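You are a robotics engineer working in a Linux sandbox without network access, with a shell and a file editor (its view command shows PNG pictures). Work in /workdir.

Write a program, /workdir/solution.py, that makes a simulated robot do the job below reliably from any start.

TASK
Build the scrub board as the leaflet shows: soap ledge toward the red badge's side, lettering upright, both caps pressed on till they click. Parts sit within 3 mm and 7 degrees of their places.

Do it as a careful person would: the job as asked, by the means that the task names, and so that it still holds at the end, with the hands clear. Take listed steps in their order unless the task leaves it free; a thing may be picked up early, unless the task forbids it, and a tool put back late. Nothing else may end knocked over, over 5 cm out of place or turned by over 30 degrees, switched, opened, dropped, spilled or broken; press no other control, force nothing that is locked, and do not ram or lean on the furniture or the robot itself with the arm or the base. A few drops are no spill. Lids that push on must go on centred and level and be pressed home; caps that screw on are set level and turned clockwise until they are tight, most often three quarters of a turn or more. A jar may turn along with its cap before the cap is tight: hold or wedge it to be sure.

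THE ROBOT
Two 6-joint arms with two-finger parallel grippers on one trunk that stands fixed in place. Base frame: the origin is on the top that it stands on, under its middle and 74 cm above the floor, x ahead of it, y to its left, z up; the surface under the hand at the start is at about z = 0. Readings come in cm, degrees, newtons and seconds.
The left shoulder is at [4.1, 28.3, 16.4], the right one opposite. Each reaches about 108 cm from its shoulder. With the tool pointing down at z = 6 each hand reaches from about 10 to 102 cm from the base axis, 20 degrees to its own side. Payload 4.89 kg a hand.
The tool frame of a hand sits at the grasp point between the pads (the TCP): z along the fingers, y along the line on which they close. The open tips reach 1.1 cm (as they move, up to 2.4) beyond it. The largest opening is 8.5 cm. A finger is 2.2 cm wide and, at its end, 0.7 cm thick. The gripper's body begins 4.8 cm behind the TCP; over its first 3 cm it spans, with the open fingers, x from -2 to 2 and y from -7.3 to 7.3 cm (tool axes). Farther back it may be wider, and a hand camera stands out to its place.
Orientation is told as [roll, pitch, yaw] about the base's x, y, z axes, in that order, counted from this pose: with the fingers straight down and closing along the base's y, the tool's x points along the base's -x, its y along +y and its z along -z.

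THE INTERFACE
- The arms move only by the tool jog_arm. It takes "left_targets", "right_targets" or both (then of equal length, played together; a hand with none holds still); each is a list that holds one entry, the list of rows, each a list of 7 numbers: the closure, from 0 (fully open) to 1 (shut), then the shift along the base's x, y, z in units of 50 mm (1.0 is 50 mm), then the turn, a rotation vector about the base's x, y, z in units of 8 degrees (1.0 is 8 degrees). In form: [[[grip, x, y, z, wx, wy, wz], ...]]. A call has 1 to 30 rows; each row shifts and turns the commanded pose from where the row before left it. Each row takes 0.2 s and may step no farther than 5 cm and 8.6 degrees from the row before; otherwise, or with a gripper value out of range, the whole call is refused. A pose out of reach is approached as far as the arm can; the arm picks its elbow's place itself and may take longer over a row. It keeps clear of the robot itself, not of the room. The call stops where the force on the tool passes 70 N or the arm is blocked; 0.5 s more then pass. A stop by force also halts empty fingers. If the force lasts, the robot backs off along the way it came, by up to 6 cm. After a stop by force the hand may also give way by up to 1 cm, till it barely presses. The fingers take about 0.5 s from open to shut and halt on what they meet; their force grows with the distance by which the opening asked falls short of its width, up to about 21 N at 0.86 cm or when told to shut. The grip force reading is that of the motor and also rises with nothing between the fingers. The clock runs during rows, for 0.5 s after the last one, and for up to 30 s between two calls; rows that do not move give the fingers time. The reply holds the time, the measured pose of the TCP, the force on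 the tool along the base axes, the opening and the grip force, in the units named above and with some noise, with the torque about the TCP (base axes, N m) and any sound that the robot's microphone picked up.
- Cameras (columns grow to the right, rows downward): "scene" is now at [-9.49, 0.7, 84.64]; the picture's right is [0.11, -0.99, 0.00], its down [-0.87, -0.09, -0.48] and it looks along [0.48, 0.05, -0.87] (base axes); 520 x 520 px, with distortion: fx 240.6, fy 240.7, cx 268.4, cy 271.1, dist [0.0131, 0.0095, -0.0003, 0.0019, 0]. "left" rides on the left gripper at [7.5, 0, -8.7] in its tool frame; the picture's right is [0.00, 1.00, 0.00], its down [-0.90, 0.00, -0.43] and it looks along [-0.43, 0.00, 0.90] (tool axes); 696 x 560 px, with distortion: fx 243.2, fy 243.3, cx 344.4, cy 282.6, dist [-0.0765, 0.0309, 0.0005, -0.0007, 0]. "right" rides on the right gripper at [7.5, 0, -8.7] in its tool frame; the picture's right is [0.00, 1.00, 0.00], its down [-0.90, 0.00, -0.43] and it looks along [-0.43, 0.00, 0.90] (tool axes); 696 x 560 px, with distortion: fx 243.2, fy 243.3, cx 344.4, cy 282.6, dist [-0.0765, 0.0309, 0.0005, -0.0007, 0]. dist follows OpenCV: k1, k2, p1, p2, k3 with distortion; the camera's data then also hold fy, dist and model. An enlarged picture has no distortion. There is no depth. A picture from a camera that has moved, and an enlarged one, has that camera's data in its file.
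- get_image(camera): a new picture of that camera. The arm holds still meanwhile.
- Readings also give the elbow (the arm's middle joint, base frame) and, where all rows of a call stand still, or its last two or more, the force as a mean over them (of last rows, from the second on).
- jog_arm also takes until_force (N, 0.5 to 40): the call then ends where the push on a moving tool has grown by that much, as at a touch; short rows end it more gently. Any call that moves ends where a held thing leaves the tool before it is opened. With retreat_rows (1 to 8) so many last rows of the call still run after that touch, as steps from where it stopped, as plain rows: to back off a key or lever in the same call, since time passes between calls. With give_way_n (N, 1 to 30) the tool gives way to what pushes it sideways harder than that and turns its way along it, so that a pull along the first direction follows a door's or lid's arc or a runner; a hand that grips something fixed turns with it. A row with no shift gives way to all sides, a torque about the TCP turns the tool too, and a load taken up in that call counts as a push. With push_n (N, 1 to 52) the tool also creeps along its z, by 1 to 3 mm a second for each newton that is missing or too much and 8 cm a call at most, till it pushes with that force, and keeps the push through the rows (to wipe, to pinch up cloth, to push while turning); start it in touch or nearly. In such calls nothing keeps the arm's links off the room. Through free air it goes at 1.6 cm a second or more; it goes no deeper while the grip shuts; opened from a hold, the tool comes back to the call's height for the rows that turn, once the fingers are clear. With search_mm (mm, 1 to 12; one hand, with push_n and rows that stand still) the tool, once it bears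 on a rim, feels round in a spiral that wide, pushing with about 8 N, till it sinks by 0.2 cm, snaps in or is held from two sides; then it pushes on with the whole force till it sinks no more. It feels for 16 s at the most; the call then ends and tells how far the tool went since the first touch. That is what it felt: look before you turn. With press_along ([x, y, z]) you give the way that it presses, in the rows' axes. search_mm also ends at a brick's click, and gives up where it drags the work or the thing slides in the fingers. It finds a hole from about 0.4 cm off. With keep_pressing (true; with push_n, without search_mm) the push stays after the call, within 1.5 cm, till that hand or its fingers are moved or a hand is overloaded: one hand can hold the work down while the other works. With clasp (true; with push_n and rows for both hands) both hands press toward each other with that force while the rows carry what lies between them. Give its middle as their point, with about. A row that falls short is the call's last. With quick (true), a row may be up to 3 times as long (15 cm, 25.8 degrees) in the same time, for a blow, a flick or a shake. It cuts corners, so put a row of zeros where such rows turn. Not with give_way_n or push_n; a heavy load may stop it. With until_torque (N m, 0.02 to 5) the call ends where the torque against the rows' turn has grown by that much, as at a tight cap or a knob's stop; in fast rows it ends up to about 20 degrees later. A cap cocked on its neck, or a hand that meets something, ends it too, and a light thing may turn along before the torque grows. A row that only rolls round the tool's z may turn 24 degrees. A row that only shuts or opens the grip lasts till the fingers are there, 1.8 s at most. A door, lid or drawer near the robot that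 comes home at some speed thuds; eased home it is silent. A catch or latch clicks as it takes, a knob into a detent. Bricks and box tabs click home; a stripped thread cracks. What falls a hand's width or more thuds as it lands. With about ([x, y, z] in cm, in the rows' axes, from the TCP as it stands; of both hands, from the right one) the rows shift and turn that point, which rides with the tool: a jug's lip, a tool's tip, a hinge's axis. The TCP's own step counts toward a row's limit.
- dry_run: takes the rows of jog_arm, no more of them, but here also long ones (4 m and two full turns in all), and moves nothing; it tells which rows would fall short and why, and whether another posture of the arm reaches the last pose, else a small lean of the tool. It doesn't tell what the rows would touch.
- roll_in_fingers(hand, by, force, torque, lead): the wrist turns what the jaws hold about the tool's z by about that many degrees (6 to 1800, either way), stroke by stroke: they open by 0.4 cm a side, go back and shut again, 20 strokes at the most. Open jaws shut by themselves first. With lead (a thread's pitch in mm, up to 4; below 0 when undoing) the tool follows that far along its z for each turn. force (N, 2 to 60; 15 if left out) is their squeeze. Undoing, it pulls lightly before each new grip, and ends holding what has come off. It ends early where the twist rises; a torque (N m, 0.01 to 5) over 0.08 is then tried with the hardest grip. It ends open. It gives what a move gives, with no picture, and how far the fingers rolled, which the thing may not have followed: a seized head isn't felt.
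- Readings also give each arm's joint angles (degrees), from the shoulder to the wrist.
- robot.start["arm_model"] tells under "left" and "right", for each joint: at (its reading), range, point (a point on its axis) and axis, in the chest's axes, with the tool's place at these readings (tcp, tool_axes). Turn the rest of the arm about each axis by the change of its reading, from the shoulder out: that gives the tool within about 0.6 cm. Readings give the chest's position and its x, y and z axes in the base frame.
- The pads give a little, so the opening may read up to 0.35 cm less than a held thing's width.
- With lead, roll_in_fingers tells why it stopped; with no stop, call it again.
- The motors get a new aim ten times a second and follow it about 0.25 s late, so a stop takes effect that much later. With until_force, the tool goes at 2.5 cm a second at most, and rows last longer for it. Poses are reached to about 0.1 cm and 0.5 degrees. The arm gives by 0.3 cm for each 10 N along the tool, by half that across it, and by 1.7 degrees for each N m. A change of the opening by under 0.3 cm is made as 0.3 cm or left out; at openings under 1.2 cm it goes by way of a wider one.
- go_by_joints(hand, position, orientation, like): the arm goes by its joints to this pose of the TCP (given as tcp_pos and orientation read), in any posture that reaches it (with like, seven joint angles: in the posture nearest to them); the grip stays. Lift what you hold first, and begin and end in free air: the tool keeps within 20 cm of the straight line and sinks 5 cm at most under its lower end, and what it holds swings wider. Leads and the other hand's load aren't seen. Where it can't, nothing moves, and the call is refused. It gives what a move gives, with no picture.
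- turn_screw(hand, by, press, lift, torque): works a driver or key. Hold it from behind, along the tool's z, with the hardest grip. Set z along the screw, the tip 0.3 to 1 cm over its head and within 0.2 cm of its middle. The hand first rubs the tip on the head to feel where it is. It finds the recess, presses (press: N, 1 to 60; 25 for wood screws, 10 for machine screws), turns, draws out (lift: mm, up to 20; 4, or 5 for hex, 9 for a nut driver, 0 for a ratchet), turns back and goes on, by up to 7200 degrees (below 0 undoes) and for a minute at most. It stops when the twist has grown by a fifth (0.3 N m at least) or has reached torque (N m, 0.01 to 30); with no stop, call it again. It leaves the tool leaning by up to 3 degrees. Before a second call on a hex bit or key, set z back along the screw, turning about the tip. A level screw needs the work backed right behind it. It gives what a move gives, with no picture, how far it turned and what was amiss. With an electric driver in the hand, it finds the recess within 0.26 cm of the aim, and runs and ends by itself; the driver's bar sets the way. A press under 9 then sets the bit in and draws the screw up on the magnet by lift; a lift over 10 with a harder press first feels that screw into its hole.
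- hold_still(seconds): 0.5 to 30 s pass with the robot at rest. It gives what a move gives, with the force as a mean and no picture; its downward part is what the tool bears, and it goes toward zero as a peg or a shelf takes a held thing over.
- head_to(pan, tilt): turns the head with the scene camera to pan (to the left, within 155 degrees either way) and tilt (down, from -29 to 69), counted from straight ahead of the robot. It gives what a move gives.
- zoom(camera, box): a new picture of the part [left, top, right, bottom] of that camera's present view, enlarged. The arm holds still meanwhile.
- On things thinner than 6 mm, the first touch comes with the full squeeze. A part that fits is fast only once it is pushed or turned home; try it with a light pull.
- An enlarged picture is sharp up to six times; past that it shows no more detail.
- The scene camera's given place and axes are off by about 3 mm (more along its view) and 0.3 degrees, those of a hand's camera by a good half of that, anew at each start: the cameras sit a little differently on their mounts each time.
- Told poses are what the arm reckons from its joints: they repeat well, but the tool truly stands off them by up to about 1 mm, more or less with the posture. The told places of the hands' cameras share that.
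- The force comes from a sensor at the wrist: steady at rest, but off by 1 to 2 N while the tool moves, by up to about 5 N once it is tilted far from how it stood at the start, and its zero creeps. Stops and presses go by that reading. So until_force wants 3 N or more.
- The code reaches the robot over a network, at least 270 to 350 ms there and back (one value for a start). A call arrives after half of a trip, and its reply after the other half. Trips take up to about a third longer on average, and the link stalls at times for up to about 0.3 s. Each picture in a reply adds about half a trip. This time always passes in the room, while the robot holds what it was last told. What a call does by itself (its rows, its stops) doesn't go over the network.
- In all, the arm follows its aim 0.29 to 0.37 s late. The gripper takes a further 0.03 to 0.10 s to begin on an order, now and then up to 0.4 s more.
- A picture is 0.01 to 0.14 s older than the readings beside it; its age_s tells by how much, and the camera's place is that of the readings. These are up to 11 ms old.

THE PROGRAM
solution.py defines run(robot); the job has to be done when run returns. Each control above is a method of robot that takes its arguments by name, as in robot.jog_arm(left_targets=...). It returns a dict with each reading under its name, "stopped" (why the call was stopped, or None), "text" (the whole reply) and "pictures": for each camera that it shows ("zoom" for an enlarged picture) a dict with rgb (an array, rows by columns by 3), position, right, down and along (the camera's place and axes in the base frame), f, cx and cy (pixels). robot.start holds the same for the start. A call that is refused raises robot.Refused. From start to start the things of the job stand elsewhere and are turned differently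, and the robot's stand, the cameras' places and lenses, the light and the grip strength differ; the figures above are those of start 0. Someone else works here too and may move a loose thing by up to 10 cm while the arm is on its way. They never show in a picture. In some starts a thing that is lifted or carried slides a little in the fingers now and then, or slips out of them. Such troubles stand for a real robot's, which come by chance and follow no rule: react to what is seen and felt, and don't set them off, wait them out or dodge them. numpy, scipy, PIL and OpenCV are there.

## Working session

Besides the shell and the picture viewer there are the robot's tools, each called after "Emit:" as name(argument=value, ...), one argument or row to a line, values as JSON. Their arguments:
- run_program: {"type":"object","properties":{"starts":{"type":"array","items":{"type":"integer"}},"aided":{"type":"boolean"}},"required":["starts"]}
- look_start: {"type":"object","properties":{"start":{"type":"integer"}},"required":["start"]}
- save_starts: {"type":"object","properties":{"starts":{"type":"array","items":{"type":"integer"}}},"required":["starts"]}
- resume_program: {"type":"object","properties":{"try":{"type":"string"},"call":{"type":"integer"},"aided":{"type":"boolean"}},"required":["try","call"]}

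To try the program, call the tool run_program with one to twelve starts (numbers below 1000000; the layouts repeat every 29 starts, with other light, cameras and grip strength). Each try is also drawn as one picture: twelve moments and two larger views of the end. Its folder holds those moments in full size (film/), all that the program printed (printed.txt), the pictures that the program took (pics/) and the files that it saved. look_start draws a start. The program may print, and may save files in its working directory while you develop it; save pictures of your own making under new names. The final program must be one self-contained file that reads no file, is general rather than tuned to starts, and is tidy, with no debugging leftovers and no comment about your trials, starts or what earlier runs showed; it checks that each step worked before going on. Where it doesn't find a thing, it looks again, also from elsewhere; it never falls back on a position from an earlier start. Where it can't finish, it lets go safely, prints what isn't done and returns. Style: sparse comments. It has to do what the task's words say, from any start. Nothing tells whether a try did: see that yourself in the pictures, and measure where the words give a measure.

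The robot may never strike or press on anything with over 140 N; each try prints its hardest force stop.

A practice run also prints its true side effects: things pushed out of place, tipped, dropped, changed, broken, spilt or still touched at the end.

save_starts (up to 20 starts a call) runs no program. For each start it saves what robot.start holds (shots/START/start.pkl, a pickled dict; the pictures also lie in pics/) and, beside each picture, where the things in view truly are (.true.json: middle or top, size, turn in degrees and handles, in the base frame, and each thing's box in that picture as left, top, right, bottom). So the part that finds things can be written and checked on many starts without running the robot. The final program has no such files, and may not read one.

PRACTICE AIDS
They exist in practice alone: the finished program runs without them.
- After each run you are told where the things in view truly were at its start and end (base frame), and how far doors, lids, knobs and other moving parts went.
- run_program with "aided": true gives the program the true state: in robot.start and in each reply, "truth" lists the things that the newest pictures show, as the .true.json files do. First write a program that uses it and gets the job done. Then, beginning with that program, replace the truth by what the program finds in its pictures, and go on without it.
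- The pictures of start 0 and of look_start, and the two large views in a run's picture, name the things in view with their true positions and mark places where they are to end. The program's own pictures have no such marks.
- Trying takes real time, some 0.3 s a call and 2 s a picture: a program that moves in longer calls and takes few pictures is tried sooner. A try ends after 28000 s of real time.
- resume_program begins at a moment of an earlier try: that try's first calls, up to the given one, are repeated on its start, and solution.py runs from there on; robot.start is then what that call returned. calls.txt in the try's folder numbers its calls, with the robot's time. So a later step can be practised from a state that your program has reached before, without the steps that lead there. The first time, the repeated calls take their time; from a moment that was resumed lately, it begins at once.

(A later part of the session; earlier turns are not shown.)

```bash
cd /workdir && cat src/e_room.py src/z_dev.py
```

```text
# ---------------------------------------------------------------- planning

Grasp = collections.namedtuple('Grasp', 'T width cost skew')
Pick = collections.namedtuple('Pick', 'arm grasp opening cost')
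BACK_OFF = shift(z=-6)
ENTRY_GAP = 0.7
LONGEST_SLIDE = 9.6
SELF_MARGIN = 4.3
TABLE = Thing('table', pose(), Shape(envelope=[box(-60, 140, -140, 140, -20, 0)]))
MAST = [box(-14, 9, -3, 3, 6.5, 12.5), box(-6.5, 6.5, -4.5, 4.5, 0, 10), box(-4.5, 4.5, -6.5, 6.5, 0, 10),
        box(-20, 3, -3, 3, 0, 25), box(-20, -1, -3, 3, 25, 70)]
WALL, SHELF, LAUNDRY = box(36.5, 99, -99, 99, 0, 99), box(5, 99, -99, 99, 66.5, 99), box(-22, 99, 50, 99, 0, 16)


def fixtures(x, y):
    """What to keep off: the robot's mast, and the furniture round a parts board at this place."""
    return Thing('fixtures', pose(), Shape(envelope=[*MAST, *(b + (x, y, 0) for b in (WALL, SHELF, LAUNDRY))]))


def sphere_gap(a, b):
    return (np.linalg.norm(a[:, None, :3] - b[:, :3], axis=2) - a[:, None, 3] - b[:, 3]).min()


def lean(T):
    return angle(T[:3, 2], -Z)


def cap_grasps():
    for yaw, pitch in itertools.product(range(0, 360, 15), range(-180, 180, 15)):
        tilt = math.radians(min(abs(pitch), 180 - abs(pitch), 45))
        depth = min(0.55, (0.9 - 1.1 * math.sin(tilt)) / math.cos(tilt))
        for lift in (0, 0.5) if depth > 0.2 else (0,):
            T = turn(Z, yaw) @ turn(Y, pitch) @ DOWN @ shift(z=depth - lift - tip_reach(2.2))
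            yield Grasp(T, 2.2, abs(pitch) / 10 + 4 * lift, 0)
    for yaw, flip, depth in itertools.product(range(0, 360, 15), (90, -90), (0.5, 0.05)):
        yield Grasp(turn(Z, yaw) @ turn(X, flip) @ shift(z=depth - tip_reach(2.1)), 2.1, 14 - depth, 0)


def bar_grasps(kind):
    for roll, yaw in itertools.product((0, 90, 180, -90), (0, 180)):
        side = turn(X, roll) @ turn(Z, yaw)
        corners = apply(inv(side), Thing(kind, pose()).corners)
        (end, y0, z0), (_, y1, z1) = corners.min(0), corners.max(0)
        offsets = (2.3, 3, 1.6, 0, -2.3, -3, 4.5, -4.5) if roll % 180 == 0 else (-3, 3, -4.5, 4.5, 0)
        lifts = (1.5, 2.6) if z1 - z0 > 3 else (0.45, 1.1) if z1 - z0 > 1.95 else (0.32, 0.7)
        for (rank, offset), (high, lift), pitch, skew in itertools.product(
                enumerate((*offsets, end + 2, -end - 2)), enumerate(lifts), (0, 10, -10, 20, -20, 30, -30, 42, -42), (0, 12, -12)):
            tips = shift(offset, (y0 + y1) / 2, z0 + lift + 1.1 * math.sin(math.radians(abs(pitch))))
            T = side @ tips @ turn(Y, pitch) @ DOWN @ shift(z=-tip_reach(y1 - y0))
            yield Grasp(T, y1 - y0, rank / 2 + 2.5 * high + abs(pitch) / 7 + abs(skew) / 3, skew)


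@functools.cache
def grasps_of(kind):
    """The ways to hold a part, as tool poses in the part's frame, the handiest first."""
    return sorted(cap_grasps() if kind == 'cap' else bar_grasps(kind), key=lambda g: g.cost)


def grasp_pose(part, grasp):
    """Where the tool closes. With a skew, the pads roll the part into line."""
    return part.T @ turn(X, grasp.skew) @ grasp.T


def same_looks(kind):
    """The turns that leave a part as it was."""
    if kind == 'cap':
        return [turn(Z, a) for a in range(0, 360, 30)]
    return [pose(), turn(Z, 180), turn(X, 180), turn(Y, 180)][:{'ledge': 1, 'panel': 2}.get(kind, 4)]


def entry_height(kind, seat):
    """How far above its seat a part is just clear of the frame."""
    top = DOWEL_TOP if kind in ('rail', 'cap') else POST_TOP
    return top + ENTRY_GAP - seat[2] - SHAPES[kind].bounds[0, 2]


class Room:
    """What is known of the things on the table, and the free ways between them."""

    def __init__(self, start):
        self.arms = [Arm(name, start) for name in ('left', 'right')]
        self.fixtures = fixtures(32, 3)
        self.board = self.frame = self.leaflet = self.bare = None
        self.loose = []

    def other(self, arm):
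        return self.arms[arm is self.arms[0]]

    def things(self, but=None):
        return [t for t in (self.frame, self.leaflet, *self.loose) if t and t is not but]

    def hand(self, T, opening):
        return Thing('hand', T, hand_shape(round(opening, 1)))

    def view(self, arm, T, picture=None, rival=None):
        other, links = self.other(arm), arm.links(T)
        blockers = [Thing('hand', T, Shape(envelope=hand_boxes(arm.opening)[:-1])),
                    self.hand(*(rival or (other.tool, other.opening))), self.fixtures]
        spheres = np.vstack([(arm.spheres if links is None else links)[:WRIST.start],
                             other.links(rival[0]) if rival else other.spheres])
        told = T @ arm.mount if picture is None else camera_pose(picture)
        return View(picture or arm.picture, told, arm, T, blockers, spheres)

    def is_free(self, arm, T, opening, margin=0.8, but=None, load=None, rival=None):
        """Whether the arm fits at this pose. The other arm is at the rival's pose and opening, or where it is now."""
        other, links = self.other(arm), arm.links(T)
        rival_links = other.spheres if rival is None else other.links(rival[0])
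        if links is None or rival_links is None:
            return False
        if min(sphere_gap(links[WRIST], links[UPPER_ARM]), sphere_gap(links[MOVING], rival_links)) < SELF_MARGIN:
            return False
        hand, spheres = self.hand(T, opening), np.vstack([rival_links, links[UPPER_ARM]])
        if not hand.is_clear_of(spheres[:, :3], spheres[:, 3] + SELF_MARGIN - 0.4):
            return False
        points, centres, radii = apply(T, hand.shape.skin), links[MOVING, :3], links[MOVING, 3]
        if not all(t.is_clear_of(points, 0.08) and t.is_clear_of(centres, radii + 1) for t in (TABLE, self.board) if t):
            return False
        things = [*self.things(but), self.fixtures, self.hand(*(rival or (other.tool, other.opening)))]
        if not all(t.is_clear_of(points, margin) and t.is_clear_of(centres, radii + margin + 0.5) for t in things):
            return False
        return load is None or all(t.is_clear_of(apply(T @ load.T, load.shape.skin), -0.2) for t in things)

    def climb(self, arm, T, opening, **checks):
        """A free straight way from this pose to the height of travel."""
        for direction in (Z, -T[:3, 2], *(Z + 0.4 * d for d in (X, Y, -Y, -X)), Z + 0.7 * X):
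            top = shift(*direction * (TRAVEL_Z - T[2, 3]) / max(direction[2], 0.3)) @ T
            path = straight(T, top, 2.5)
            if all(self.is_free(arm, P, opening, **checks) for P in path):
                return path
        return None

    def way(self, arm, goal, opening, but=None):
        """A free way for the arm and its load to the goal: straight if it is near, else over the things."""
        start, checks = arm.aim, dict(margin=0.25, but=but, load=arm.held)
        path = straight(start, goal, 2.5)
        if len(path) < 7 and all(self.is_free(arm, P, opening, **checks) for P in path):
            return path
        up = self.climb(arm, start, opening, **checks) or straight(start, at_height(start, TRAVEL_Z), 2.5)
        down = self.climb(arm, goal, opening, **checks)
        if down is None:
            return None
        levels = [upright_tool(*T[:3, 3], heading(T @ DOWN)) for T in (up[-1], down[-1])]
        for stops in ([], levels, [arm.home], [upright_tool(45, 15 * arm.side, TRAVEL_Z)]):
            stops = [up[-1], *stops, down[-1]]
            legs = [arm.route(A, B) for A, B in zip(stops, stops[1:])]
            if None not in legs and all(self.is_free(arm, P, opening, **checks) for leg in legs for P in leg):
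                return (up if distance(start, up[-1]) > 0.3 else []) + sum(legs, []) + down[-2::-1] + [goal]
        return None

    def parked(self, arm):
        return self.other(arm).home, FULL_OPENING

    def viewpoint(self, arms, points, eye, but=None, yaw=None, rivals=None):
        """The arm and tool pose with the best sight of the points from about this eye.
        The other arm is parked, or else moves between the rivals' poses."""
        options, steps = [], [-12, -6, 0, 6, 12] if rivals else [-6, 0, 6]
        for arm, a, step in itertools.product(arms, range(0, 360, 45), grid(steps, steps, [0])):
            T = upright_tool(0, 0, TRAVEL_Z, a + (yaw or 0))
            T[:2, 3] += (eye + step - (T @ arm.mount)[:3, 3])[:2]
            if arm.links(T) is not None:
                turning = abs(arm.twist(T) - (arm.twist(arm.aim) or 0)) if yaw is None else 8 * min(a, 360 - a)
                options.append((0.012 * np.linalg.norm(step) + turning / 1200 + 0.15 * (arm is not arms[0]), arm, T))
        best = (-9, None, None)
        for cost, arm, T in sorted(options, key=lambda o: o[0]):
            others = rivals or [self.parked(arm)]
            if 1 - cost > best[0] and all(self.is_free(arm, T, FULL_OPENING, rival=rival) for rival in others):
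                sight = self.view(arm, T, rival=others[0]).sees(points, self.things(but)).mean()
                if sight - cost > best[0] and (not rivals or self.way(arm, T, arm.opening)):
                    best = sight - cost, arm, T
        return best[1:]

    def lookout(self, holder, T, seat):
        """Where the other hand sees a part that the holder has over its seat, and stays out of the holder's way."""
        arm, load = self.other(holder), holder.held.at(T @ holder.held.T)
        points = np.vstack([load.corners, apply(self.frame.T, grid([-9, 9], [-1.3, 1.3], [21, 24]))])
        eye = load.place + 28 * unit((arm.base - load.place) * (1, 1, 0))
        depth = min(entry_height(load.kind, seat), 12)
        rivals = [(shift(*step) @ T, holder.opening) for step in (0 * Z, -depth * Z, 2 * unit(eye - load.place))]
        return self.viewpoint([arm], points, eye, self.frame, rivals=[r for r in rivals if holder.links(r[0]) is not None])[1]

    def seating(self, arm, kind, grip, width, seat, margin=0.15):
        """The part's pose in the frame when seated with this grip, and how far above it the hand has to let go."""
        def is_free(T, height):
            P = shift(*self.frame.T[:3, 2] * height) @ T
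            return self.is_free(arm, P, width + 1.6, margin, rival=self.parked(arm))

        options, top = [], entry_height(kind, seat) + 1
        slide = min(LONGEST_SLIDE, top - 3.5) if kind in ('zinc', 'wood') else 0
        for look in same_looks(kind):
            T = self.frame.T @ shift(*seat) @ look @ grip
            if lean(T) < 44 and arm.links(T) is not None:
                options.append((abs(arm.twist(T)), shift(*seat) @ look, T))
        for _, seated, T in sorted(options, key=lambda o: o[0]):
            if all(is_free(T, height) for height in np.arange(slide, top + 1, 1.0)):
                return seated, min(itertools.takewhile(lambda h: is_free(T, h), np.linspace(slide, 0, 33)))
        return None

    def way_in(self, arm, seated):
        """Dips one end of a slanted part in its groove, shifts it home and levels it, so that the other end fits."""
        flush = shift(z=entry_height(arm.held.kind, seated[:3, 3]) - ENTRY_GAP) @ seated @ inv(arm.held.T)
        for end in np.array([-1, 1]) * (1 if flush[0, 3] > 0 else -1):
            corner = shift(8 * end, 0, POST_TOP)
            stops = [self.frame.T @ shift(out * end, 0, -depth) @ corner @ turn(Y, slant * end) @ inv(corner) @ flush
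                     for out, depth, slant in ((-0.25, -ENTRY_GAP, 5), (-0.25, 0.7, 5), (0.08, 0.7, 5), (0.12, 0.9, 0), (0, 1.2, 0))]
            if all(self.is_free(arm, T, arm.opening, 0.1) for T in stops):
                break
        return stops

    def can_take(self, arm, part, grasp, opening, margin):
        T, checks = grasp_pose(part, grasp), dict(margin=margin, but=part, rival=self.parked(arm))
        return (all(self.is_free(arm, P, opening, **checks) for P in (T, *straight(T, T @ BACK_OFF, 2)))
                and self.climb(arm, T @ BACK_OFF, opening, **checks) is not None
                and self.climb(arm, T, grasp.width, load=part.at(inv(grasp.T)), **dict(checks, margin=0.1)) is not None)

    def plan_pick(self, part, seat=None):
        """The arm, grasp and opening for a part: if there is one, a grasp with which it can go straight to its seat."""
        options = []
        for arm, grasp in itertools.product(self.arms, grasps_of(part.kind)):
            T = grasp_pose(part, grasp)
            level = 0.15 if part.kind == 'cap' else abs((part.T @ grasp.T)[2, 1]) if grasp.skew else 0.6
            if lean(T) < 49 and abs(T[2, 1]) < level and arm.wrist(T[:3, 3], T[:3, 2]):
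                cost = grasp.cost + abs(arm.twist(T)) / 200 + (0.6 if arm.side * part.place[1] < 0 else 0)
                options.append((cost, arm, grasp))
        options.sort(key=lambda o: o[0])
        detour = None
        for extra, margin, play in ((0, 0.7, 2.0), (3, 0.25, 1.3)):
            for cost, arm, grasp in options:
                fits = seat and min(lean(look @ grasp.T) for look in same_looks(part.kind)[:4]) < 36
                if (fits or not detour) and self.can_take(arm, part, grasp, grasp.width + play, margin):
                    if seat is None or fits and self.seating(arm, part.kind, grasp.T, grasp.width, seat, 0.35):
                        return Pick(arm, grasp, grasp.width + play, cost + extra)
                    detour = detour or Pick(arm, grasp, grasp.width + play, cost + 30)
        return detour

    def plan_handover(self, giver, seat):
        """Where the giver holds out its part, and the grasp with which the other hand takes it at right angles."""
        taker, held = self.other(giver), giver.held
        grip = inv(held.T)
        grasps = [g for g in grasps_of(held.kind) if not g.skew and abs(g.T[0, 2]) < 0.01 and abs(angle(g.T[:3, 2], grip[:3, 2]) - 90) < 25
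                  and 5 < abs(g.T[0, 3] - grip[0, 3]) < 8]
        direct = [g for g in grasps if self.seating(taker, held.kind, g.T, g.width, seat, 0.35)]
        places = sorted(grid(range(22, 50, 5), range(-24, 25, 6), (14, 22, 30, 36)), key=lambda p: p[2] + abs(p[1]) / 4)
        for grasp, place, yaw in itertools.product((direct or grasps)[:4], places, (0, 25, -25)):
            both = pose(axes=axes_from(grip[:3, 2] + grasp.T[:3, 2], grip[:3, 2] - grasp.T[:3, 2]))
            P = flat(*place, yaw - 90 * giver.side) @ turn(X, 180) @ inv(both)
            given, taken, opening = P @ grip, P @ grasp.T, grasp.width + 2
            if (all(self.is_free(giver, T, giver.opening + 1.6, 0.5, rival=(taken, grasp.width)) for T in (given, given @ BACK_OFF))
                    and all(self.is_free(taker, T, opening, 0.5, rival=(given, giver.opening)) for T in (taken, taken @ BACK_OFF))
                    and self.is_free(giver, given, giver.opening, 2, load=held, rival=self.parked(giver))
                    and self.climb(giver, given @ BACK_OFF, giver.opening + 1.6, rival=(taken, grasp.width), margin=0.3)
                    and self.climb(taker, taken @ BACK_OFF, opening, rival=(given, giver.opening), margin=0.3)
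                    and self.way(giver, given, giver.opening)):
                return given, grasp
        return None

    def plan_set_down(self, arm):
        """The tool pose that sets the held part on a free spot of the board, a cap more upright than it was."""
        held, grip = arm.held, inv(arm.held.T)
        if held.kind == 'cap':
            pitch = angle(grip[:3, 2], -Z)
            tilt = max(pitch - 45, 0) if pitch < 68 else min(max(pitch - 45, 90), 180) if pitch < 155 else 180
            rest = turn(grip[:3, 1] * np.sign(np.cross(grip[:3, 2], -Z) @ grip[:3, 1] + 1e-9), tilt)
        else:
            rest = min((turn(X, roll) for roll in (0, 90, 180, -90)), key=lambda R: lean(R @ grip))
        low = apply(rest, held.shape.edges[:, :3])[:, 2].min()
        spots = grid(np.arange(14, 62, 3), np.arange(-38, 46, 3), [0])
        spots[:, 2] = floor_height(self.board, spots) - low
        remote = np.linalg.norm(spots - (36, 24 * arm.side, 0), axis=1) + 12 * (floor_height(self.board, spots) == 0)
        gaps = np.min([t.gap(spots) for t in (*self.things(), self.fixtures)], 0)
        for room in (9, 5, 2.5):
            for k, yaw in itertools.product(np.argsort(remote), range(0, 360, 90)):
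                part = held.at(flat(*spots[k], heading(self.board.T) + yaw) @ rest)
                T, skin = part.T @ grip, apply(part.T, held.shape.skin)
                if (gaps[k] > room and self.is_bare(part) and all(t.is_clear_of(skin, room) for t in (*self.things(), self.fixtures))
                        and self.is_free(arm, shift(z=0.3) @ T, arm.opening + 1.6) and self.way(arm, shift(z=2) @ T, arm.opening)):
                    return T
        return None

    def is_bare(self, part):
        """Whether the part would stand wholly on the flat of the board, or wholly on table that was seen to be empty."""
        ground = apply(part.T, part.shape.skin) * (1, 1, 0)
        ground = np.vstack([ground + step for step in grid([-1, 1], [-1, 1], [0])])
        heights = floor_height(self.board, ground)
        if heights.any():
            return heights.all() and self.board.is_clear_of(ground + 1.5 * Z, 0.3)
        cells = np.rint((ground - MAP[0, 0])[:, :2] / CELL).astype(int)
        return self.bare[tuple(np.clip(cells, 0, np.array(self.bare.shape) - 1).T)].all()


# DEV
import pickle, time, traceback
MOST_SETBACKS = 3
LOG = []
LINES = []
_print = print
def note(*a):
    LINES.append(' '.join(map(str, a)))
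def print(*a, **k):
    note(*a); _print(*a, **k)
def show(T): return '(%.2f %.2f %.2f|%.1f %.1f %.1f)' % (*T[:3, 3], *Rotation.from_matrix(T[:3, :3]).as_euler('ZYX', degrees=True))
def brief(v):
    if isinstance(v, Thing): return '%s %.2f %s' % (v.kind, v.score, show(v.T))
    if isinstance(v, Pick): return brief(tuple(v))
    if isinstance(v, Arm): return v.name
    if isinstance(v, Grasp): return 'G[%s w%.1f c%.1f]' % (show(v.T), v.width, v.cost)
    if isinstance(v, View): return 'view%d' % getattr(v, 'n', -1)
    if isinstance(v, np.ndarray): return show(v) if v.shape == (4, 4) else str(v.round(2)) if v.size < 7 else '..'
    if isinstance(v, (tuple, list)): return '[' + ', '.join(map(brief, v)) + ']'
    if isinstance(v, float): return '%.2f' % v
    return str(v)
def traced(cls, name, after=None):
    f = getattr(cls, name)
    def g(self, *a, **k):
        r = f(self, *a, **k)
        note('  #%d %s %s -> %s %s' % (len(LOG), name, brief(a), brief(r), after(self, *a) if after else ''))
        return r
    setattr(cls, name, g)
for n in ('inspect', 'plan_handover', 'plan_set_down', 'lower', 'lookout', 'press_cap', 'hand_over'):
    traced(Builder, n)
def seat_note(s, step, *a):
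    out = brief(s.seen)
    if step < 9:
        k, seat = STEPS[step + 1]
        t = fit(Thing(k, s.frame.T @ shift(*seat)), (0.15, 0.1, 0.15, 3, 0.7, 0.5), VIEWS[-1:], [s.frame])
        out += ' next %.2f' % t.score
    return out
traced(Builder, 'is_seated', seat_note)
traced(Builder, 'take', lambda s, arm, *a: 'open %.2f' % arm.opening)
_ch = Builder.check_hold
def check_hold(self, arm, views=()):
    _ch(self, arm, views)
    if views: note('  #%d hold %s %s F %s' % (len(LOG), brief(views), brief(arm.held), brief(self.frame)[6:]))
Builder.check_hold = check_hold
traced(Builder, 'study_frame', lambda s, *a: brief(s.frame) + brief([a.camera_fix for a in s.arms]))
traced(Builder, 'survey', lambda s: '\n      ' + '\n      '.join(brief(t) for t in [s.board] + s.things()))
VIEWS = []
_look = Builder.look
def look(self, *a):
    v = _look(self, *a); v.n = len(VIEWS); VIEWS.append(v); return v
Builder.look = look
class Recorder:
    def __init__(self, robot): self.robot, self.start, self.Refused = robot, robot.start, robot.Refused; self.keep('start', {}, robot.start)
    def keep(self, name, k, r):
        LOG.append((name, k, dict(r, pictures={c: {a: b for a, b in p.items() if a != 'rgb'} for c, p in r.get('pictures', {}).items()})))
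    def __getattr__(self, name):
        def f(**k):
            r = getattr(self.robot, name)(**k); self.keep(name, k, r)
            notes = [l for l in r['text'].split('\n') if l.startswith(('heard', 'note')) or 'reach' in l or 'would meet' in l]
            if r['stopped'] or notes:
                h = 'left' if 'left_targets' in k else 'right'
                note('  #%d t=%.0f %s | %s | z %.2f F %s' % (len(LOG) - 1, r['time_s'], (r['stopped'] or '').replace('the force on the tool changed by as much as was asked','force').split(';')[0], notes, r[h + '_tcp_pos'][2], r[h + '_contact_force']))
            return r
        return f
_run = run
def run(robot):
    t0 = time.process_time()
    try: _run(Recorder(robot))
    except Exception as e:
        if type(e).__name__ == 'EndOfTape': raise
        print(traceback.format_exc())
    finally:
        pickle.dump(LOG, open('log.pkl', 'wb'))
        open('log.txt', 'w').write('\n'.join(LINES) + '\n')
        print('calls', len(LOG), 'views', len(VIEWS), 'cpu %.0f' % (time.process_time() - t0), 'robot time', LOG[-1][2]['time_s'])
```

```bash
cd /workdir && cat src/c_vision.py src/d_find.py
```

```text
# ---------------------------------------------------------------- pictures

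CAMERA_DOUBT = np.array([0.2, 0.2, 0.3, 0.2, 0.2, 0.2])


def nudge(change):
    return pose(change[:3], Rotation.from_rotvec(change[3:], degrees=True).as_matrix())


class View:
    """A picture of a hand's camera, or one that is only planned, with the robot's parts that hide things in it."""

    def __init__(self, picture, told, arm, tool, blockers, spheres):
        self.rgb, self.told = np.asarray(picture['rgb']), told
        self.focal = np.array([picture['f'], picture.get('fy', picture['f'])])
        self.middle = np.array([picture['cx'], picture['cy']])
        self.lens = picture.get('dist', np.zeros(5))
        self.arm, self.tool, self.blockers, self.spheres = arm, tool, blockers, spheres
        self.correct()

    def soft(self):
        return cv2.GaussianBlur(self.rgb.astype(np.float32), (0, 0), 0.6)

    def correct(self):
        fix = nudge((self.arm.camera_fix.reshape(2, 3) @ self.tool[:3, :3].T).ravel())
        self.eye, self.axes = self.told[:3, 3] + fix[:3, 3], fix[:3, :3] @ self.told[:3, :3]

    def project(self, points):
        p = (points - self.eye) @ self.axes
        x, y = np.clip(p[:, :2] / np.maximum(p[:, 2:], 0.01), -3, 3).T
        k1, k2, p1, p2, k3 = self.lens
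        r = np.minimum(x * x + y * y, 3.5)
        s = 1 + r * (k1 + r * (k2 + r * k3))
        return self.middle + self.focal * np.column_stack([x * s + 2 * p1 * x * y + p2 * (r + 2 * x * x),
                                                           y * s + 2 * p2 * x * y + p1 * (r + 2 * y * y)])

    def sees(self, points, things=()):
        pixels = self.project(points)
        seen = ((pixels > 3) & (pixels < np.array(self.rgb.shape[1::-1]) - 4)).all(1)
        seen &= (points - self.eye) @ self.axes[:, 2] > 1
        for thing in (*self.blockers, *things):
            back = inv(thing.T)
            seen[seen] = ~hidden_by(apply(back, points[seen]), apply(back, self.eye), thing.shape.boxes, 0.03)
        rays, centres = points[seen] - self.eye, self.spheres[:, :3] - self.eye
        lengths = np.linalg.norm(rays, axis=1, keepdims=True)
        along = rays @ centres.T / lengths
        inside = (centres ** 2).sum(1) - along ** 2 < (self.spheres[:, 3] + 1) ** 2
        seen[seen] = ~((along > 0) & (along < lengths) & inside).any(1)
        return seen


def sample(image, pixels):
    maps = pixels.astype(np.float32).reshape(len(pixels), -1, 2)
    values = cv2.remap(image, maps, None, cv2.INTER_LINEAR, borderMode=cv2.BORDER_REPLICATE)
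    return values.reshape(*pixels.shape[:-1], -1)


def visible_edges(thing, view, others):
    e, eye = thing.shape.edges, apply(inv(thing.T), view.eye)
    rays = eye - e[:, :3]
    rays /= np.linalg.norm(rays, axis=1, keepdims=True)
    first, second = (rays * e[:, 6:9]).sum(1) > 0, (rays * e[:, 9:12]).sum(1) > 0
    e = e[((first != second) | (first & (e[:, 12] > 0))) & (np.abs((rays * e[:, 3:6]).sum(1)) < 0.97)]
    e = e[~hidden_by(e[:, :3], eye, thing.shape.solid, -0.02)]
    return e[view.sees(apply(thing.T, e[:, :3]), others)]


def edge_profiles(view, T, edges, reach, camera_reach=0.0):
    """For each edge point: how its pixel moves with the thing and with the camera, how far it may be off,
    and the picture's slope in steps of a pixel across the edge."""
    points = apply(T, edges[:, :3])
    pixels = view.project(points)
    along = view.project(points + 0.02 * edges[:, 3:6] @ T[:3, :3].T) - pixels
    along /= np.linalg.norm(along, axis=1, keepdims=True) + 1e-12
    across = along[:, ::-1] * (1, -1)
    moves = np.column_stack([((view.project(points + 0.01 * a) - pixels) * across).sum(1) * 100 for a in (X, Y, Z)])
    by_thing, by_camera = (np.hstack([moves @ axes, np.radians(np.cross(points - centre, moves) @ axes)])
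                           for centre, axes in ((T[:3, 3], T[:3, :3]), (view.eye, -view.tool[:3, :3])))
    spread = np.clip(np.linalg.norm(np.hstack([by_thing * reach, by_camera * camera_reach]), axis=1), 1.0, 25)
    n = math.ceil(2 * spread.max()) + 2
    spots = pixels[:, None] + np.arange(-n, n + 1)[:, None] * across[:, None]
    profile = sum(sample(view.soft, spots + k * along[:, None]) for k in (-1.2, 0, 1.2)) / 3
    profile /= profile.mean(1, keepdims=True) + 16
    return by_thing, by_camera, spread, np.linalg.norm(profile[:, 2:] - profile[:, :-2], axis=2) / 2


def peaks(slope):
    """The strength of each peak of the slopes, and its offset from their middle."""
    before, here, after = slope[:, :-2], slope[:, 1:-1], slope[:, 2:]
    strength = np.where((here >= before) & (here > after), here ** 2 / (here ** 2 + 0.035 ** 2), 0)
    fine = 0.5 * (before - after) / np.minimum(before - 2 * here + after, -1e-6) * (strength > 0)
    return strength, np.arange(here.shape[1]) - here.shape[1] // 2 + fine


def balance(edges):
    """Weights by which the few edges across a thing count as much as those along it."""
    along = np.abs(edges[:, 3]) > 0.9
    return np.where(along, 0.5 / (along.mean() + 0.1), 0.5 / (1.1 - along.mean()))


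def search(thing, doubt, views, others):
    """Tries all shifts and turns within the doubt, two at a time, and keeps those that meet the most edges."""
    tables = []
    for v in views:
        edges = visible_edges(thing, v, others)
        if len(edges) > 5:
            jacobian, _, spread, slope = edge_profiles(v, thing.T, edges, doubt)
            width = 2 * math.ceil(np.median(spread) / 5) + 1
            near = cv2.dilate(np.float32(peaks(slope)[0]), np.ones((1, width - 2 or 1)))
            near = cv2.GaussianBlur(near, (0, 0), width / 4, sigmaY=0.01)
            tables.append((jacobian * doubt, near * balance(edges)[:, None]))
    best, steps = np.zeros(6), grid(*[np.linspace(-2, 2, 17)] * 2, [0])[:, :2]
    for pair in ((1, 5), (0, 2), (1, 3), (2, 4), (1, 5), (0, 4)):
        tries = np.tile(best, (len(steps), 1))
        tries[:, pair] = steps
        votes = -0.004 * (tries ** 2).sum(1) * sum(len(j) for j, _ in tables)
        for jacobian, near in tables:
            columns = np.clip(np.rint(jacobian @ tries.T).astype(int) + near.shape[1] // 2, 0, near.shape[1] - 1)
            votes += np.take_along_axis(near, columns, 1).sum(0)
        best = tries[votes.argmax()]
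    thing.T = thing.T @ nudge(best * doubt)


def adjust(things, doubts, views, others=(), arms=(), shares=(1, 0.7, 0.5, 0.35, 0.2, 0.1, 0.05, 0)):
    """Moves the things, and the cameras of these arms, till the edges lie on those in the views.
    A doubt tells how far off a thing may be, along and about its own axes."""
    doubt = np.array(list(doubts) + [CAMERA_DOUBT] * len(arms), float)
    change = np.array([np.zeros(6)] * len(things) + [arm.camera_fix for arm in arms])
    starts = [t.T for t in things]
    for k, share in enumerate(shares):
        if k % 3 == 0:
            seen = [(i, v, visible_edges(t, v, [o for o in (*others, *things) if o is not t and o.kind != 'board']))
                    for i, t in enumerate(things) for v in views]
        rows = []
        for i, v, e in seen:
            if len(e) > 5:
                by_thing, by_camera, spread, slope = edge_profiles(v, things[i].T, e, share * doubt[i],
                                                                   share * CAMERA_DOUBT * (v.arm in arms))
                strength, offset = peaks(slope)
                best = np.arange(len(e)), (strength * np.exp(-0.5 * (offset / spread[:, None]) ** 2)).argmax(1)
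                jacobian = np.zeros((len(e), *doubt.shape))
                jacobian[:, i] = by_thing
                if v.arm in arms:
                    jacobian[:, len(things) + arms.index(v.arm)] = by_camera
                rows.append((np.full(len(e), i), balance(e), jacobian.reshape(len(e), -1), spread, offset[best],
                             strength[best]))
        if not rows:
            return
        owner, worth, jacobian, spread, offset, strength = map(np.concatenate, zip(*rows))
        rest = offset
        for tight in (1, 0.6, 0.4):
            weighted = jacobian.T * strength / ((tight * spread) ** 2 + rest ** 2) / 4
            step = np.linalg.solve(weighted @ jacobian + np.diag(doubt.ravel() ** -2),
                                   weighted @ offset - (change / doubt ** 2).ravel())
            rest = offset - jacobian @ step
        change += step.reshape(-1, 6)
        for t, start, c in zip(things, starts, change):
            t.T = start @ nudge(c)
        for arm, c in zip(arms, change[len(things):]):
            arm.camera_fix = c.copy()
        for v in views if arms else ():
            v.correct()
    for i, t in enumerate(things):
        agreement = (worth * strength * np.exp(-0.5 * (rest / 0.9) ** 2))[owner == i]
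        t.score = float(agreement.sum() / (worth[owner == i].sum() + 5))


def fit(guess, doubt, views, others=()):
    thing, doubt = guess.at(guess.T), np.array(doubt, float)
    search(thing, doubt, views, others)
    adjust([thing], [doubt], views, others, shares=(0.3, 0.2, 0.12, 0.06, 0))
    return thing


# ---------------------------------------------------------------- finding things

SURE = 0.62
CELL = 0.25
MAP_X, MAP_Y = np.arange(-6, 72, CELL), np.arange(-54, 62, CELL)
MAP = grid(MAP_X, MAP_Y, [0]).reshape(len(MAP_X), len(MAP_Y), 3)


def ramp(values, low, high):
    return np.clip((values - low) / (high - low), 0, 1)


def table_colour(views):
    points = MAP[::6, ::6].reshape(-1, 3)
    return np.median(np.vstack([sample(v.soft, v.project(points[v.sees(points)])) for v in views]), 0)


def tints(view, points):
    """Red over green, green over blue and brightness, as logarithms and against the grey table."""
    pixels = view.project(points.reshape(-1, 3)).reshape(*points.shape[:-1], 2)
    r, g, b = np.moveaxis(np.log(sample(view.soft, pixels) + 4) - np.log(view.arm.grey + 4), -1, 0)
    return r - g, g - b, g


COLOURS = {
    'board': lambda rg, gb, light: ramp(rg + gb, 0.2, 0.35),
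    'dark': lambda rg, gb, light: ramp(rg + gb, 0.25, 0.1) * ramp(rg + gb, -0.4, -0.2) * ramp(light, 0.0, -0.4),
    'white': lambda rg, gb, light: ramp(abs(rg + gb), 0.2, 0.1) * ramp(light, -0.7, 0.4),
    'zinc': lambda rg, gb, light: ramp(gb, 0.25, 0.08) * ramp(rg, 0.2, 0.08) * ramp(rg + gb, -0.4, -0.2),
    'panel': lambda rg, gb, light: ramp(gb, 0.21, 0.13) * ramp(rg + gb, -0.2, -0.05) * ramp(light, -0.7, -0.3),
    'wood': lambda rg, gb, light: ramp(rg - gb, 0.0, 0.07) * ramp(rg + gb, 0.15, 0.3) * ramp(rg - gb, 0.45, 0.3),
    'ledge': lambda rg, gb, light: ramp(rg + gb, -0.2, -0.45),
    'rail': lambda rg, gb, light: ramp(gb, -0.16, -0.1) * ramp(rg, 0.2, 0.12) * ramp(light, -0.4, 0.0),
    'table': lambda rg, gb, light: ramp(abs(rg) + abs(gb), 0.2, 0.1) * ramp(abs(light + 0.1), 0.8, 0.6),
    'cap': lambda rg, gb, light: ramp(rg - gb, 0.25, 0.45),
}


def floor_height(board, points):
    local = np.abs(apply(inv(board.T), points))
    return BOARD_TOP * ((local[..., 0] < 32) & (local[..., 1] < 13.5))


class Chart:
    """The views laid over each other on a surface of the given heights."""

    def __init__(self, views, heights, others=()):
        self.layers = []
        points = MAP + np.multiply.outer(heights, Z)
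        for v in views:
            coarse = points[2::4, 2::4]
            rays = v.eye - coarse
            seen = v.sees(coarse.reshape(-1, 3), others).reshape(coarse.shape[:2])
            weight = cv2.erode(np.uint8(seen), np.ones((2, 2))) * rays[..., 2] ** 3 / np.linalg.norm(rays, axis=2) ** 5
            weight = cv2.resize(weight, MAP.shape[1::-1], interpolation=cv2.INTER_NEAREST)
            tint = tints(v, points)
            levels = np.uint8(np.clip(np.dstack(tint) * (200, 200, 80) + 128, 0, 255))
            odd = levels - cv2.medianBlur(levels, 37).astype(np.float32)
            self.layers.append((weight, tint, ramp(np.linalg.norm(odd, axis=2), 4, 16), ramp(odd[..., 2], 2, 12)))
        self.total = sum(layer[0] for layer in self.layers) + 1e-9

    def evidence(self, colour):
        """Where the colour is. Greys count where they stand out, and the rail's pale wood where it is brighter."""
        return np.float32(sum(weight * COLOURS[colour](*tint) * dict(dark=odd, zinc=odd, panel=odd, rail=brighter).get(colour, 1)
                              for weight, tint, odd, brighter in self.layers) / self.total)


def best_places(evidence, inside, around, yaws, count):
    """Where the evidence fills the patches inside, but none of those around: (score, x, y, yaw), best first."""
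    def mean_over(image, b):
        size, centre = np.maximum(np.rint(np.ptp(b, axis=0) / CELL), 1).astype(int), np.rint(b.mean(0) / CELL).astype(int)
        return np.roll(cv2.blur(image, (size[1], size[0])), -centre[:2], (0, 1))

    side, scores = int(np.hypot(*evidence.shape)), []
    for yaw in yaws:
        warp = cv2.getRotationMatrix2D((evidence.shape[1] / 2, evidence.shape[0] / 2), -float(yaw), 1)
        warp[:, 2] += (side - np.array(evidence.shape[::-1])) / 2
        image = cv2.warpAffine(evidence, warp, (side, side))
        fill = sum(mean_over(image, b) for b in inside) / len(inside)
        rims = [mean_over(image, b) for b in around]
        score = fill - (functools.reduce(np.maximum, rims) + sum(rims) / len(rims)) / 2
        scores.append(cv2.warpAffine(score, warp, evidence.shape[::-1], flags=cv2.WARP_INVERSE_MAP | cv2.INTER_LINEAR))
    best, which, places = np.max(scores, 0), np.argmax(scores, 0), []
    tops = np.argwhere((best >= cv2.dilate(best, np.ones((7, 7)))) & (best > 0.08))
    for i, j in sorted(tops, key=lambda p: -best[tuple(p)]):
        x, y = MAP_X[i], MAP_Y[j]
        if all(box_distance(apply(inv(flat(a, b, 0, c)), [[x, y, 0]]), np.array(inside)) > 0.5 for _, a, b, c in places):
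            places.append((best[i, j], x, y, yaws[which[i, j]]))
        if len(places) == count:
            break
    return places


def rim(x, y, ends, sides):
    return ([patch(s * x, s * (x + ends), -y, y) for s in (-1, 1)]
            + [patch(-x, x, s * y, s * (y + sides)) for s in (-1, 1)])


def patch(x0, x1, y0, y1):
    return box(x0, x1, y0, y1, -9, 9)


def colour_share(colour, points, views, others=()):
    """How much of what is seen at these points has the colour."""
    seen = [(v, points[v.sees(points, others)]) for v in views]
    values = [COLOURS[colour](*tints(v, p)) for v, p in seen if len(p)]
    return float(np.concatenate(values).mean()) if values else 0.0


def best_of(things):
    return max(things, key=lambda t: t.score, default=None)


def find_board(views):
    places = best_places(Chart(views, BOARD_TOP).evidence('board'), [patch(-32, 32, -13.5, 13.5)],
                         rim(32, 13.5, 3, 3), np.arange(-135, -45, 2), 1)
    return best_of(fit(Thing('board', flat(x, y, 0, yaw)), (0.5, 0.5, 0.01, 0.01, 0.01, 1), views)
                   for _, x, y, yaw in places)


def find_frame(shape, views, board):
    """Finds the frame by its dark feet. Which side has the badge is left open."""
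    feet = [patch(s * 7.2, s * 10.4, -6.2, 6.2) for s in (-1, 1)]
    around = rim(10.6, 6.4, 1.5, 1.5) + [patch(-7, 7, -6.2, 6.2)]
    chart = Chart(views, floor_height(board, MAP) + 1.0)
    fits = []
    for _, x, y, yaw in best_places(chart.evidence('dark'), feet, around, np.arange(0, 180, 3), 4):
        T = flat(x, y, 0, yaw)
        a, b = floor_height(board, apply(T, [[-8.8, 0, 0], [8.8, 0, 0]]))
        T = at_height(T, (a + b) / 2) @ turn(Y, math.degrees((a - b) / 17.6))
        first = fit(Thing('frame', T, shape), (0.4, 0.4, 0.15, 0.7, 0.7, 2.5), views)
        fits.append(fit(first, (0.2, 0.2, 0.1, 0.7, 0.7, 1), views))
    return best_of(fits)


def find_leaflet(views, board):
    evidence = Chart(views, 0.0).evidence('white')
    evidence[board.gap(MAP.reshape(-1, 3)).reshape(evidence.shape) < 1] = np.percentile(evidence, 70)
    around = [patch(-21, 0, -1.2, 0), patch(0, 21, -1.2, 0), patch(-26, -22, 0, 2), patch(22, 26, 0, 2)]
    places = best_places(evidence, [patch(-21, 21, 0, 2)], around, np.arange(-120, -60, 2), 5)
    first = [fit(Thing('leaflet', flat(x, y, 0.45, yaw) @ turn(X, -30)), (1.5, 0.5, 0.1, 0.4, 0.1, 1.5), views)
             for _, x, y, yaw in places]
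    return best_of(fit(t, (0.4, 0.2, 0.2, 0.5, 0.1, 0.5), views) for t in first)


def resting(kind, x, y, yaw, roll, board):
    """A long part as it comes to rest at this place, perhaps over the board's edge."""
    skin = apply(turn(X, roll), SHAPES[kind].skin)
    middle = (skin.min(0) + skin.max(0)) / 2
    skin = skin[skin[:, 2] < skin[:, 2].min() + 0.01] - middle
    lows = grid(np.linspace(skin[:, 0].min(), skin[:, 0].max(), 33), np.linspace(-1, 1, 5) * np.ptp(skin[:, 1]) / 2, [0])
    floor = floor_height(board, apply(flat(x, y, 0, yaw), lows))
    slopes = grid(np.linspace(-0.12, 0.12, 25), np.linspace(-0.4, 0.4, 21), [0])
    heights = (floor - slopes @ lows.T).max(1)
    k = np.argmin(heights + 0.02 * np.abs(slopes).sum(1))
    lean = pose(axes=axes_from(Z - slopes[k], X))
    return Thing(kind, flat(x, y, heights[k], yaw) @ lean @ shift(0, -middle[1], -middle[2] - skin[0, 2]) @ turn(X, roll))


# For each way that a long part can lie: its width and half height on the chart, and its rolls about its length.
LIES = {
    'zinc': [(1.8, 1.1, (0, 90))],
    'wood': [(1.8, 1.1, (0, 90))],
    'ledge': [(3.6, 1.1, (0, 180, 90, -90))],
    'panel': [(2.2, 2.6, (0,)), (4.4, 1.1, (90,))],
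    'rail': [(3.0, 1.1, (0, 90))],
}


def body_points(thing):
    reach = max(thing.shape.bounds[1, 0] - 1.5, 0.4)
    return thing.place + np.outer(np.linspace(-reach, reach, 15), thing.T[:3, 0])


def nearest_views(views, place, others, count=4):
    points = np.array(place) + grid([-3, 0, 3], [-3, 0, 3], [0])
    worth = [v.sees(points, others).sum() * v.focal[0] / np.linalg.norm(v.eye - place) ** 2 for v in views]
    return [views[i] for i in np.argsort(worth)[::-1][:count] if worth[i] > 0]


def fit_bar(kind, x, y, yaw, rolls, views, board, others):
    """The best fit of a long part near this place: at rest on the table or board, or else leaning on something."""
    tries = []
    for roll, flip in itertools.product(rolls, (0, 180) if kind == 'ledge' else (0,)):
        free = fit(resting(kind, x, y, yaw + flip, roll, board), (0.7, 0.35, 0.35, 4, 1, 2), views, others)
        free = fit(free, (0.25, 0.15, 0.2, 5, 1, 0.7), views, others)
        free.score -= 0.04
        still = resting(kind, *free.place[:2], heading(free.T), roll, board)
        tries += [free, fit(still, (0.2, 0.15, 0.08, 0.3, 0.2, 0.5), views, others)]
    thing = best_of(tries)
    thing.score *= ramp(colour_share(kind, body_points(thing), views, others), 0.1, 0.5)
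    return thing


def find_bars(kind, count, views, board, others, charts):
    """Likely places of the long parts of one kind, best first."""
    half, places, found = SHAPES[kind].bounds[1, 0], [], []
    for width, height, rolls in LIES[kind]:
        evidence = charts(height).evidence(kind) * free_cells(others)
        inside = [patch(-half + 0.3, half - 0.3, -width / 2, width / 2)]
        around = rim(half + 0.4, width / 2 + 0.3, 3, 1)
        places += [(*p, rolls) for p in best_places(evidence, inside, around, np.arange(0, 180, 4), count + 7)]
    for _, x, y, yaw, rolls in sorted(places, reverse=True):
        if sum(t.score > SURE for t in distinct(found)) < count:
            found.append(fit_bar(kind, x, y, yaw, rolls, nearest_views(views, (x, y, 1), others), board, others))
    return [t for t in distinct(found) if t.score > 0.25]


def free_cells(things):
    coarse = MAP[1::2, 1::2].reshape(-1, 3) + 1.5 * Z
    free = np.min([t.gap(coarse) for t in things], 0).reshape(len(MAP_X) // 2, -1) > 0.7
    return np.kron(free, np.ones((2, 2), 'f'))


def distinct(things):
    things = sorted(things, key=lambda t: -t.score)
    return [t for i, t in enumerate(things) if all(o.gap(body_points(t)).mean() > 0.7 for o in things[:i])]


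def find_caps(views, others, charts):
    """Red spots of a cap's size, best first."""
    evidence = charts(1.1).evidence('cap') * free_cells(others)
    caps = []
    for score, x, y, _ in best_places(evidence, [patch(-0.8, 0.8, -0.8, 0.8)], rim(1.8, 1.8, 1, 1), [0], 4):
        caps.append(Thing('cap', shift(x, y, 1.5)))
        caps[-1].score = score
    return [t for t in distinct(caps) if t.score > 0.25]


def fit_cap(place, views, board, others):
    """The best fit of a cap near this place: upright, on its side, on its bevel or upside down."""
    nearby = place + grid(*[np.linspace(-2, 2, 21)] * 2, np.linspace(-1, 1, 11))
    red = np.prod([np.where(v.sees(nearby, others), COLOURS['cap'](*tints(v, nearby)), 1) for v in views], 0)
    if red.sum() < 100:
        return Thing('cap', pose(place))
    middle, tries = red @ nearby / red.sum(), []
    for tilt, yaw in [(0, 0), (180, 0), *itertools.product((30, 90, 140), range(0, 360, 45))]:
        thing = Thing('cap', flat(*middle, yaw) @ turn(Y, tilt))
        adjust([thing], [(0.25, 0.25, 0.25, 12, 12, 0.01)], views, others)
        rim_points = apply(thing.T, thing.shape.edges[:, :3])
        afloat = (rim_points[:, 2] - floor_height(board, rim_points)).min()
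        thing.score -= max(-0.7 * afloat, 0.3 * min(afloat, 0.4))
        tries.append(thing)
    return best_of(tries)


def lettering_up(panel, views, others):
    """Above 0 where the lettering reads upright along the panel's z, below 0 where it is upside down."""
    blanks = np.vstack([grid([-0.4, -0.3, -0.2, 0.93, 1.03, 1.13], [-0.66], np.linspace(-0.4, 0.4, 7)),
                        grid([-2.55, -2.43, -2.3, -1.75, -1.63, -1.5], [-0.66], np.linspace(-0.15, 0.4, 7))])
    total = 0.0
    for view, face in itertools.product(views, (panel.T, panel.T @ turn(Z, 180))):
        clear, inked = apply(face, blanks), apply(face @ turn(Y, 180), blanks)
        seen = view.sees(clear, [panel, *others]) & view.sees(inked, [panel, *others])
        if seen.any():
            total += (tints(view, clear[seen])[2] - tints(view, inked[seen])[2]).sum() / len(blanks)
    return total
```

```bash
cd /workdir && ls; ls runs | tail -5; ls runs/017* | head -20; cat lg.sh ev.sh build.sh; cat dev/r.py dev/v.py dev/ed.py; cat tmp/s2.py
```

```text
__pycache__
_m.py
build.sh
dev
ev.sh
lg.sh
m2.py
meas.py
mont.py
pics
runs
shots
solution.py
src
start0
tab.py
tab2.py
tab3.py
tmp
017_start206
017_start208
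017_start211
017_start215
017_start231
runs/017_start203:
calls.txt
film
film.png
log.pkl
log.txt
pics
printed.txt
solution.py

runs/017_start204:
calls.txt
film
film.png
log.pkl
log.txt
pics
printed.txt
solution.py

#!/bin/sh
# lg.sh start [from] [to] : compact log
d=$(ls -d /workdir/runs/*_start$1 | tail -1)
sed -n "${2:-1},${3:-9999}p" $d/log.txt | sed -E 's/ypr //g; s/ +/ /g; s/\[ /[/g; s/ \]/]/g; s/-> None //; s/view//g; s/left hand out of reach, approached as far as the arm can//' | cut -c1-${W:-200}
#!/bin/sh
# ev.sh start [before] [after]: log lines round each setback
d=$(ls -d /workdir/runs/*_start$1 | tail -1)
grep -v -E "^      |lookout" $d/log.txt | grep -B${2:-4} -A${3:-0} -E "^(Step|At the end|Trace)" | sed -E 's/ +/ /g; s/\[ /[/g; s/ \]/]/g; s/-> None //; s/view//g; s/stopped in //; s/\| \[\] //; s/([0-9])\.0([ |)])/\1\2/g; s/-0([ |)])/0\1/g; s/; the commanded.*//' | cut -c1-${W:-170}
#!/bin/sh
cd /workdir
if [ "$1" = final ]; then cat src/[a-x]_*.py > solution.py; else cat src/[a-z]_*.py > solution.py; fi
python3 -m py_compile solution.py && wc -l solution.py
# replay of a recorded run: B=replay('runs/010_start17', upto=call)
exec(open('/workdir/dev/v.py').read())
exec(open('/workdir/src/z_dev.py').read())
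class EndOfTape(BaseException): pass
class Tape:
    class Refused(Exception): pass
    def __init__(s,d,upto):
        s.tape=pickle.load(open(d+'/log.pkl','rb')); s.upto=upto; s.i=0
        s.files=[f for f in sorted(glob.glob(d+'/pics/*.png')) if not os.path.basename(f).startswith('000')]
        s.files.sort(key=lambda f:int(os.path.basename(f).split('_')[0]))
        s.start=s.tape[0][2]; s.k=0
        for c,p in s.start['pictures'].items(): p['rgb']=cv2.imread(f'{d}/pics/000_{c}.png')[...,::-1].copy()
    def __getattr__(s,name):
        def f(**k):
            s.i+=1
            if s.i>=min(len(s.tape),s.upto+1): raise EndOfTape()
            n,a,r=s.tape[s.i]
            if n!=name: print('diverged at',s.i,n,name); raise EndOfTape()
            for c,p in r['pictures'].items(): p['rgb']=cv2.imread(s.files[s.k])[...,::-1].copy(); s.k+=1
            return r
        return f
def rundir(d): return d if '/' in str(d) else sorted(glob.glob(f'/workdir/runs/*_start{d}'))[-1]
def replay(d,upto=10**9,quiet=True):
    import io,contextlib
    LOG.clear(); VIEWS.clear(); LINES.clear()
    B=Builder(Recorder(Tape(rundir(d),upto)))
    try:
        with contextlib.redirect_stdout(io.StringIO() if quiet else sys.stdout): B.build()
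    except EndOfTape: pass
    return B
def all_views(d,most=10**9):
    """every picture of a run as a View, without running the logic"""
    t=Tape(rundir(d),10**9); R=Room(t.start); out=[]
    for i,(n,a,r) in enumerate(t.tape[1:],1):
        if len(out)>=most: break
        for arm in R.arms:
            if arm.name+'_tcp_pos' in r: arm.read(r)
        for c,p in r['pictures'].items():
            p['rgb']=cv2.imread(t.files[t.k])[...,::-1].copy(); t.k+=1
            
            if a['camera']=='scene': continue
            arm=R.arms[a['camera']=='right']; v=R.view(arm,arm.tool,p); v.call=i; v.n=len(out); out.append(v)
    for arm in R.arms: arm.grey=table_colour([v for v in out[:8] if v.arm is arm])
    return R,out
import pickle,glob,time,sys,json,os
src=''.join(open(f).read() for f in sorted(glob.glob('/workdir/src/[a-x]_*.py')))
open('/workdir/tmp/all.py','w').write(src)
exec(compile(src,'/workdir/tmp/all.py','exec'))
np.set_printoptions(precision=2,suppress=True,linewidth=170)
from mont import mont
def overlay(v,things,scale=1,others=(),crop=None):
    im=cv2.resize(v.rgb,None,fx=scale,fy=scale,interpolation=cv2.INTER_CUBIC) if scale!=1 else v.rgb.copy()
    allp=[]
    for t in things:
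        bl=v.blockers; v.blockers=[b for b in bl if b.kind!=t.kind]
        e=visible_edges(t,v,[o for o in (*others,*things) if o is not t]); v.blockers=bl
        if not len(e): continue
        P=(v.project(apply(t.T,e[:,:3]))+0.5)*scale-0.5; allp.append(P)
        for p in P: cv2.circle(im,tuple(np.round(p*16).astype(int)),int(16*1.0),(0,255,255) if v.rgb[int(p[1]/scale),int(p[0]/scale)].mean()<130 else (255,0,255),-1,cv2.LINE_AA,4)
    if crop and allp:
        P=np.vstack(allp); a=np.maximum(P.min(0)-crop,0).astype(int); b=(P.max(0)+crop).astype(int); im=im[a[1]:b[1],a[0]:b[0]]
    return np.ascontiguousarray(im)
def show(T): return '(%.2f %.2f %.2f) ypr %s'%(*T[:3,3],Rotation.from_matrix(T[:3,:3]).as_euler('ZYX',degrees=True).round(1))
KIND={'scrub board frame':'frame','scrub board leaflet':'leaflet','scrubber parts board':'board','dowel cap':'cap','wooden slat':'wood','zinc slat':'zinc','soap ledge':'ledge','head panel':'panel','crown rail':'rail'}
def truth_of(start,extra=()):
    th={}
    for s in (start%29,start%29+29):
        for f in glob.glob(f'/workdir/shots/{s}/pics/000_*.true.json'):
            for t in json.load(open(f))['things']: th[(t['name'],tuple(t['centre']))]=t
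    for t in extra:
        if not any(k[0]==t['name'] and np.linalg.norm(np.subtract(k[1],t['centre']))<0.5 for k in th): th[(t['name'],tuple(t['centre']))]=t
    out=[]
    for t in th.values():
        if t['name'] in KIND and not any(o['name']==t['name'] and np.linalg.norm(np.subtract(o['centre'],t['centre']))<0.5 for o in out): out.append(dict(t,kind=KIND[t['name']]))
    return out
def true_room(s):
    st=pickle.load(open(f'/workdir/shots/{s%29}/start.pkl','rb')); R=Room(st); tr=truth_of(s,json.load(open(f'/workdir/tmp/truth{s%29}.json')) if os.path.exists(f'/workdir/tmp/truth{s%29}.json') else ())
    one=lambda k:next((t for t in tr if t['kind']==k),None)
    f=one('frame'); b=one('board') or dict(centre=apply(flat(*one('ledge')['centre'],one('ledge')['yaw']),[-22.2,-8.3,0]),yaw=one('ledge')['yaw']); l=one('leaflet')
    R.board=Thing('board',flat(*b['centre'][:2],0,b['yaw']))
    T=flat(*f['centre'][:2],0,f['yaw']); a,c=floor_height(R.board,apply(T,[[-8.8,0,0],[8.8,0,0]]))
    R.frame=Thing('frame',at_height(T,(a+c)/2)@turn(Y,math.degrees((a-c)/17.6)),frame_shape(0))
    lc=(*l['centre'][:2],l['yaw']) if l else (b['centre'][0]+27,b['centre'][1]-31,-90)
    R.leaflet=Thing('leaflet',flat(lc[0],lc[1],0.45,lc[2])@shift(0,-9.65,0)@turn(X,-30))
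    for t in tr:
        if t['kind']=='cap': R.loose.append(Thing('cap',flat(*t['centre'],t['yaw'])@turn(X,t['tilt'])))
        elif t['kind'] in LIES: R.loose.append(resting(t['kind'],*t['centre'][:2],t['yaw'],90 if t['tilt']>60 else 0,R.board))
    for a in R.arms: a.tool=a.aim=a.home; a.spheres=a.links(a.home)
    return R
def sub(f,a,b,n=1):
    f='/workdir/src/'+f; s=open(f).read(); assert s.count(a)>=1,(f,a); open(f,'w').write(s.replace(a,b) if n==0 else s.replace(a,b,n))
def cut(f,a,b,new):
    f='/workdir/src/'+f; s=open(f).read(); i=s.index(a); j=s.index(b,i+1) if b else len(s); open(f,'w').write(s[:i]+new+s[j:])
exec(open('/workdir/dev/r.py').read())
data=pickle.load(open('tmp/seat.pkl','rb'))
res=collections.defaultdict(list)
for st,step,n,F,v in data:
    for k in (n-1,n):
        if not 0<=k<10: continue
        kind,seat=STEPS[k]; sh=SHAPES[kind]
        frame=fit(Thing('frame',F,frame_shape(k+1)),(0.12,0.12,0.05,0.2,0.1,0.4),[v]); frame=Thing('frame',frame.T,frame_shape(k))
        e=sh.edges; top=Shape(marks=[e[(abs(e[:,3])>0.9)&(e[:,2]>0.3)]],filling=sh.solid)
        seen=fit(Thing(kind,frame.T@shift(*seat),top),(0.01,0.05,0.07,1,0.2,0.2),[v],[frame])
        pts=apply(seen.T,grid(np.linspace(-6,6,13),[0],[sh.bounds[1,2]]))
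        res[kind,k<n].append((seen.score,colour_share(kind,pts,[v],[frame])))
for k in sorted(res): print(k,' '.join('%d/%d'%(a*100,b*10) for a,b in sorted(res[k])))
```

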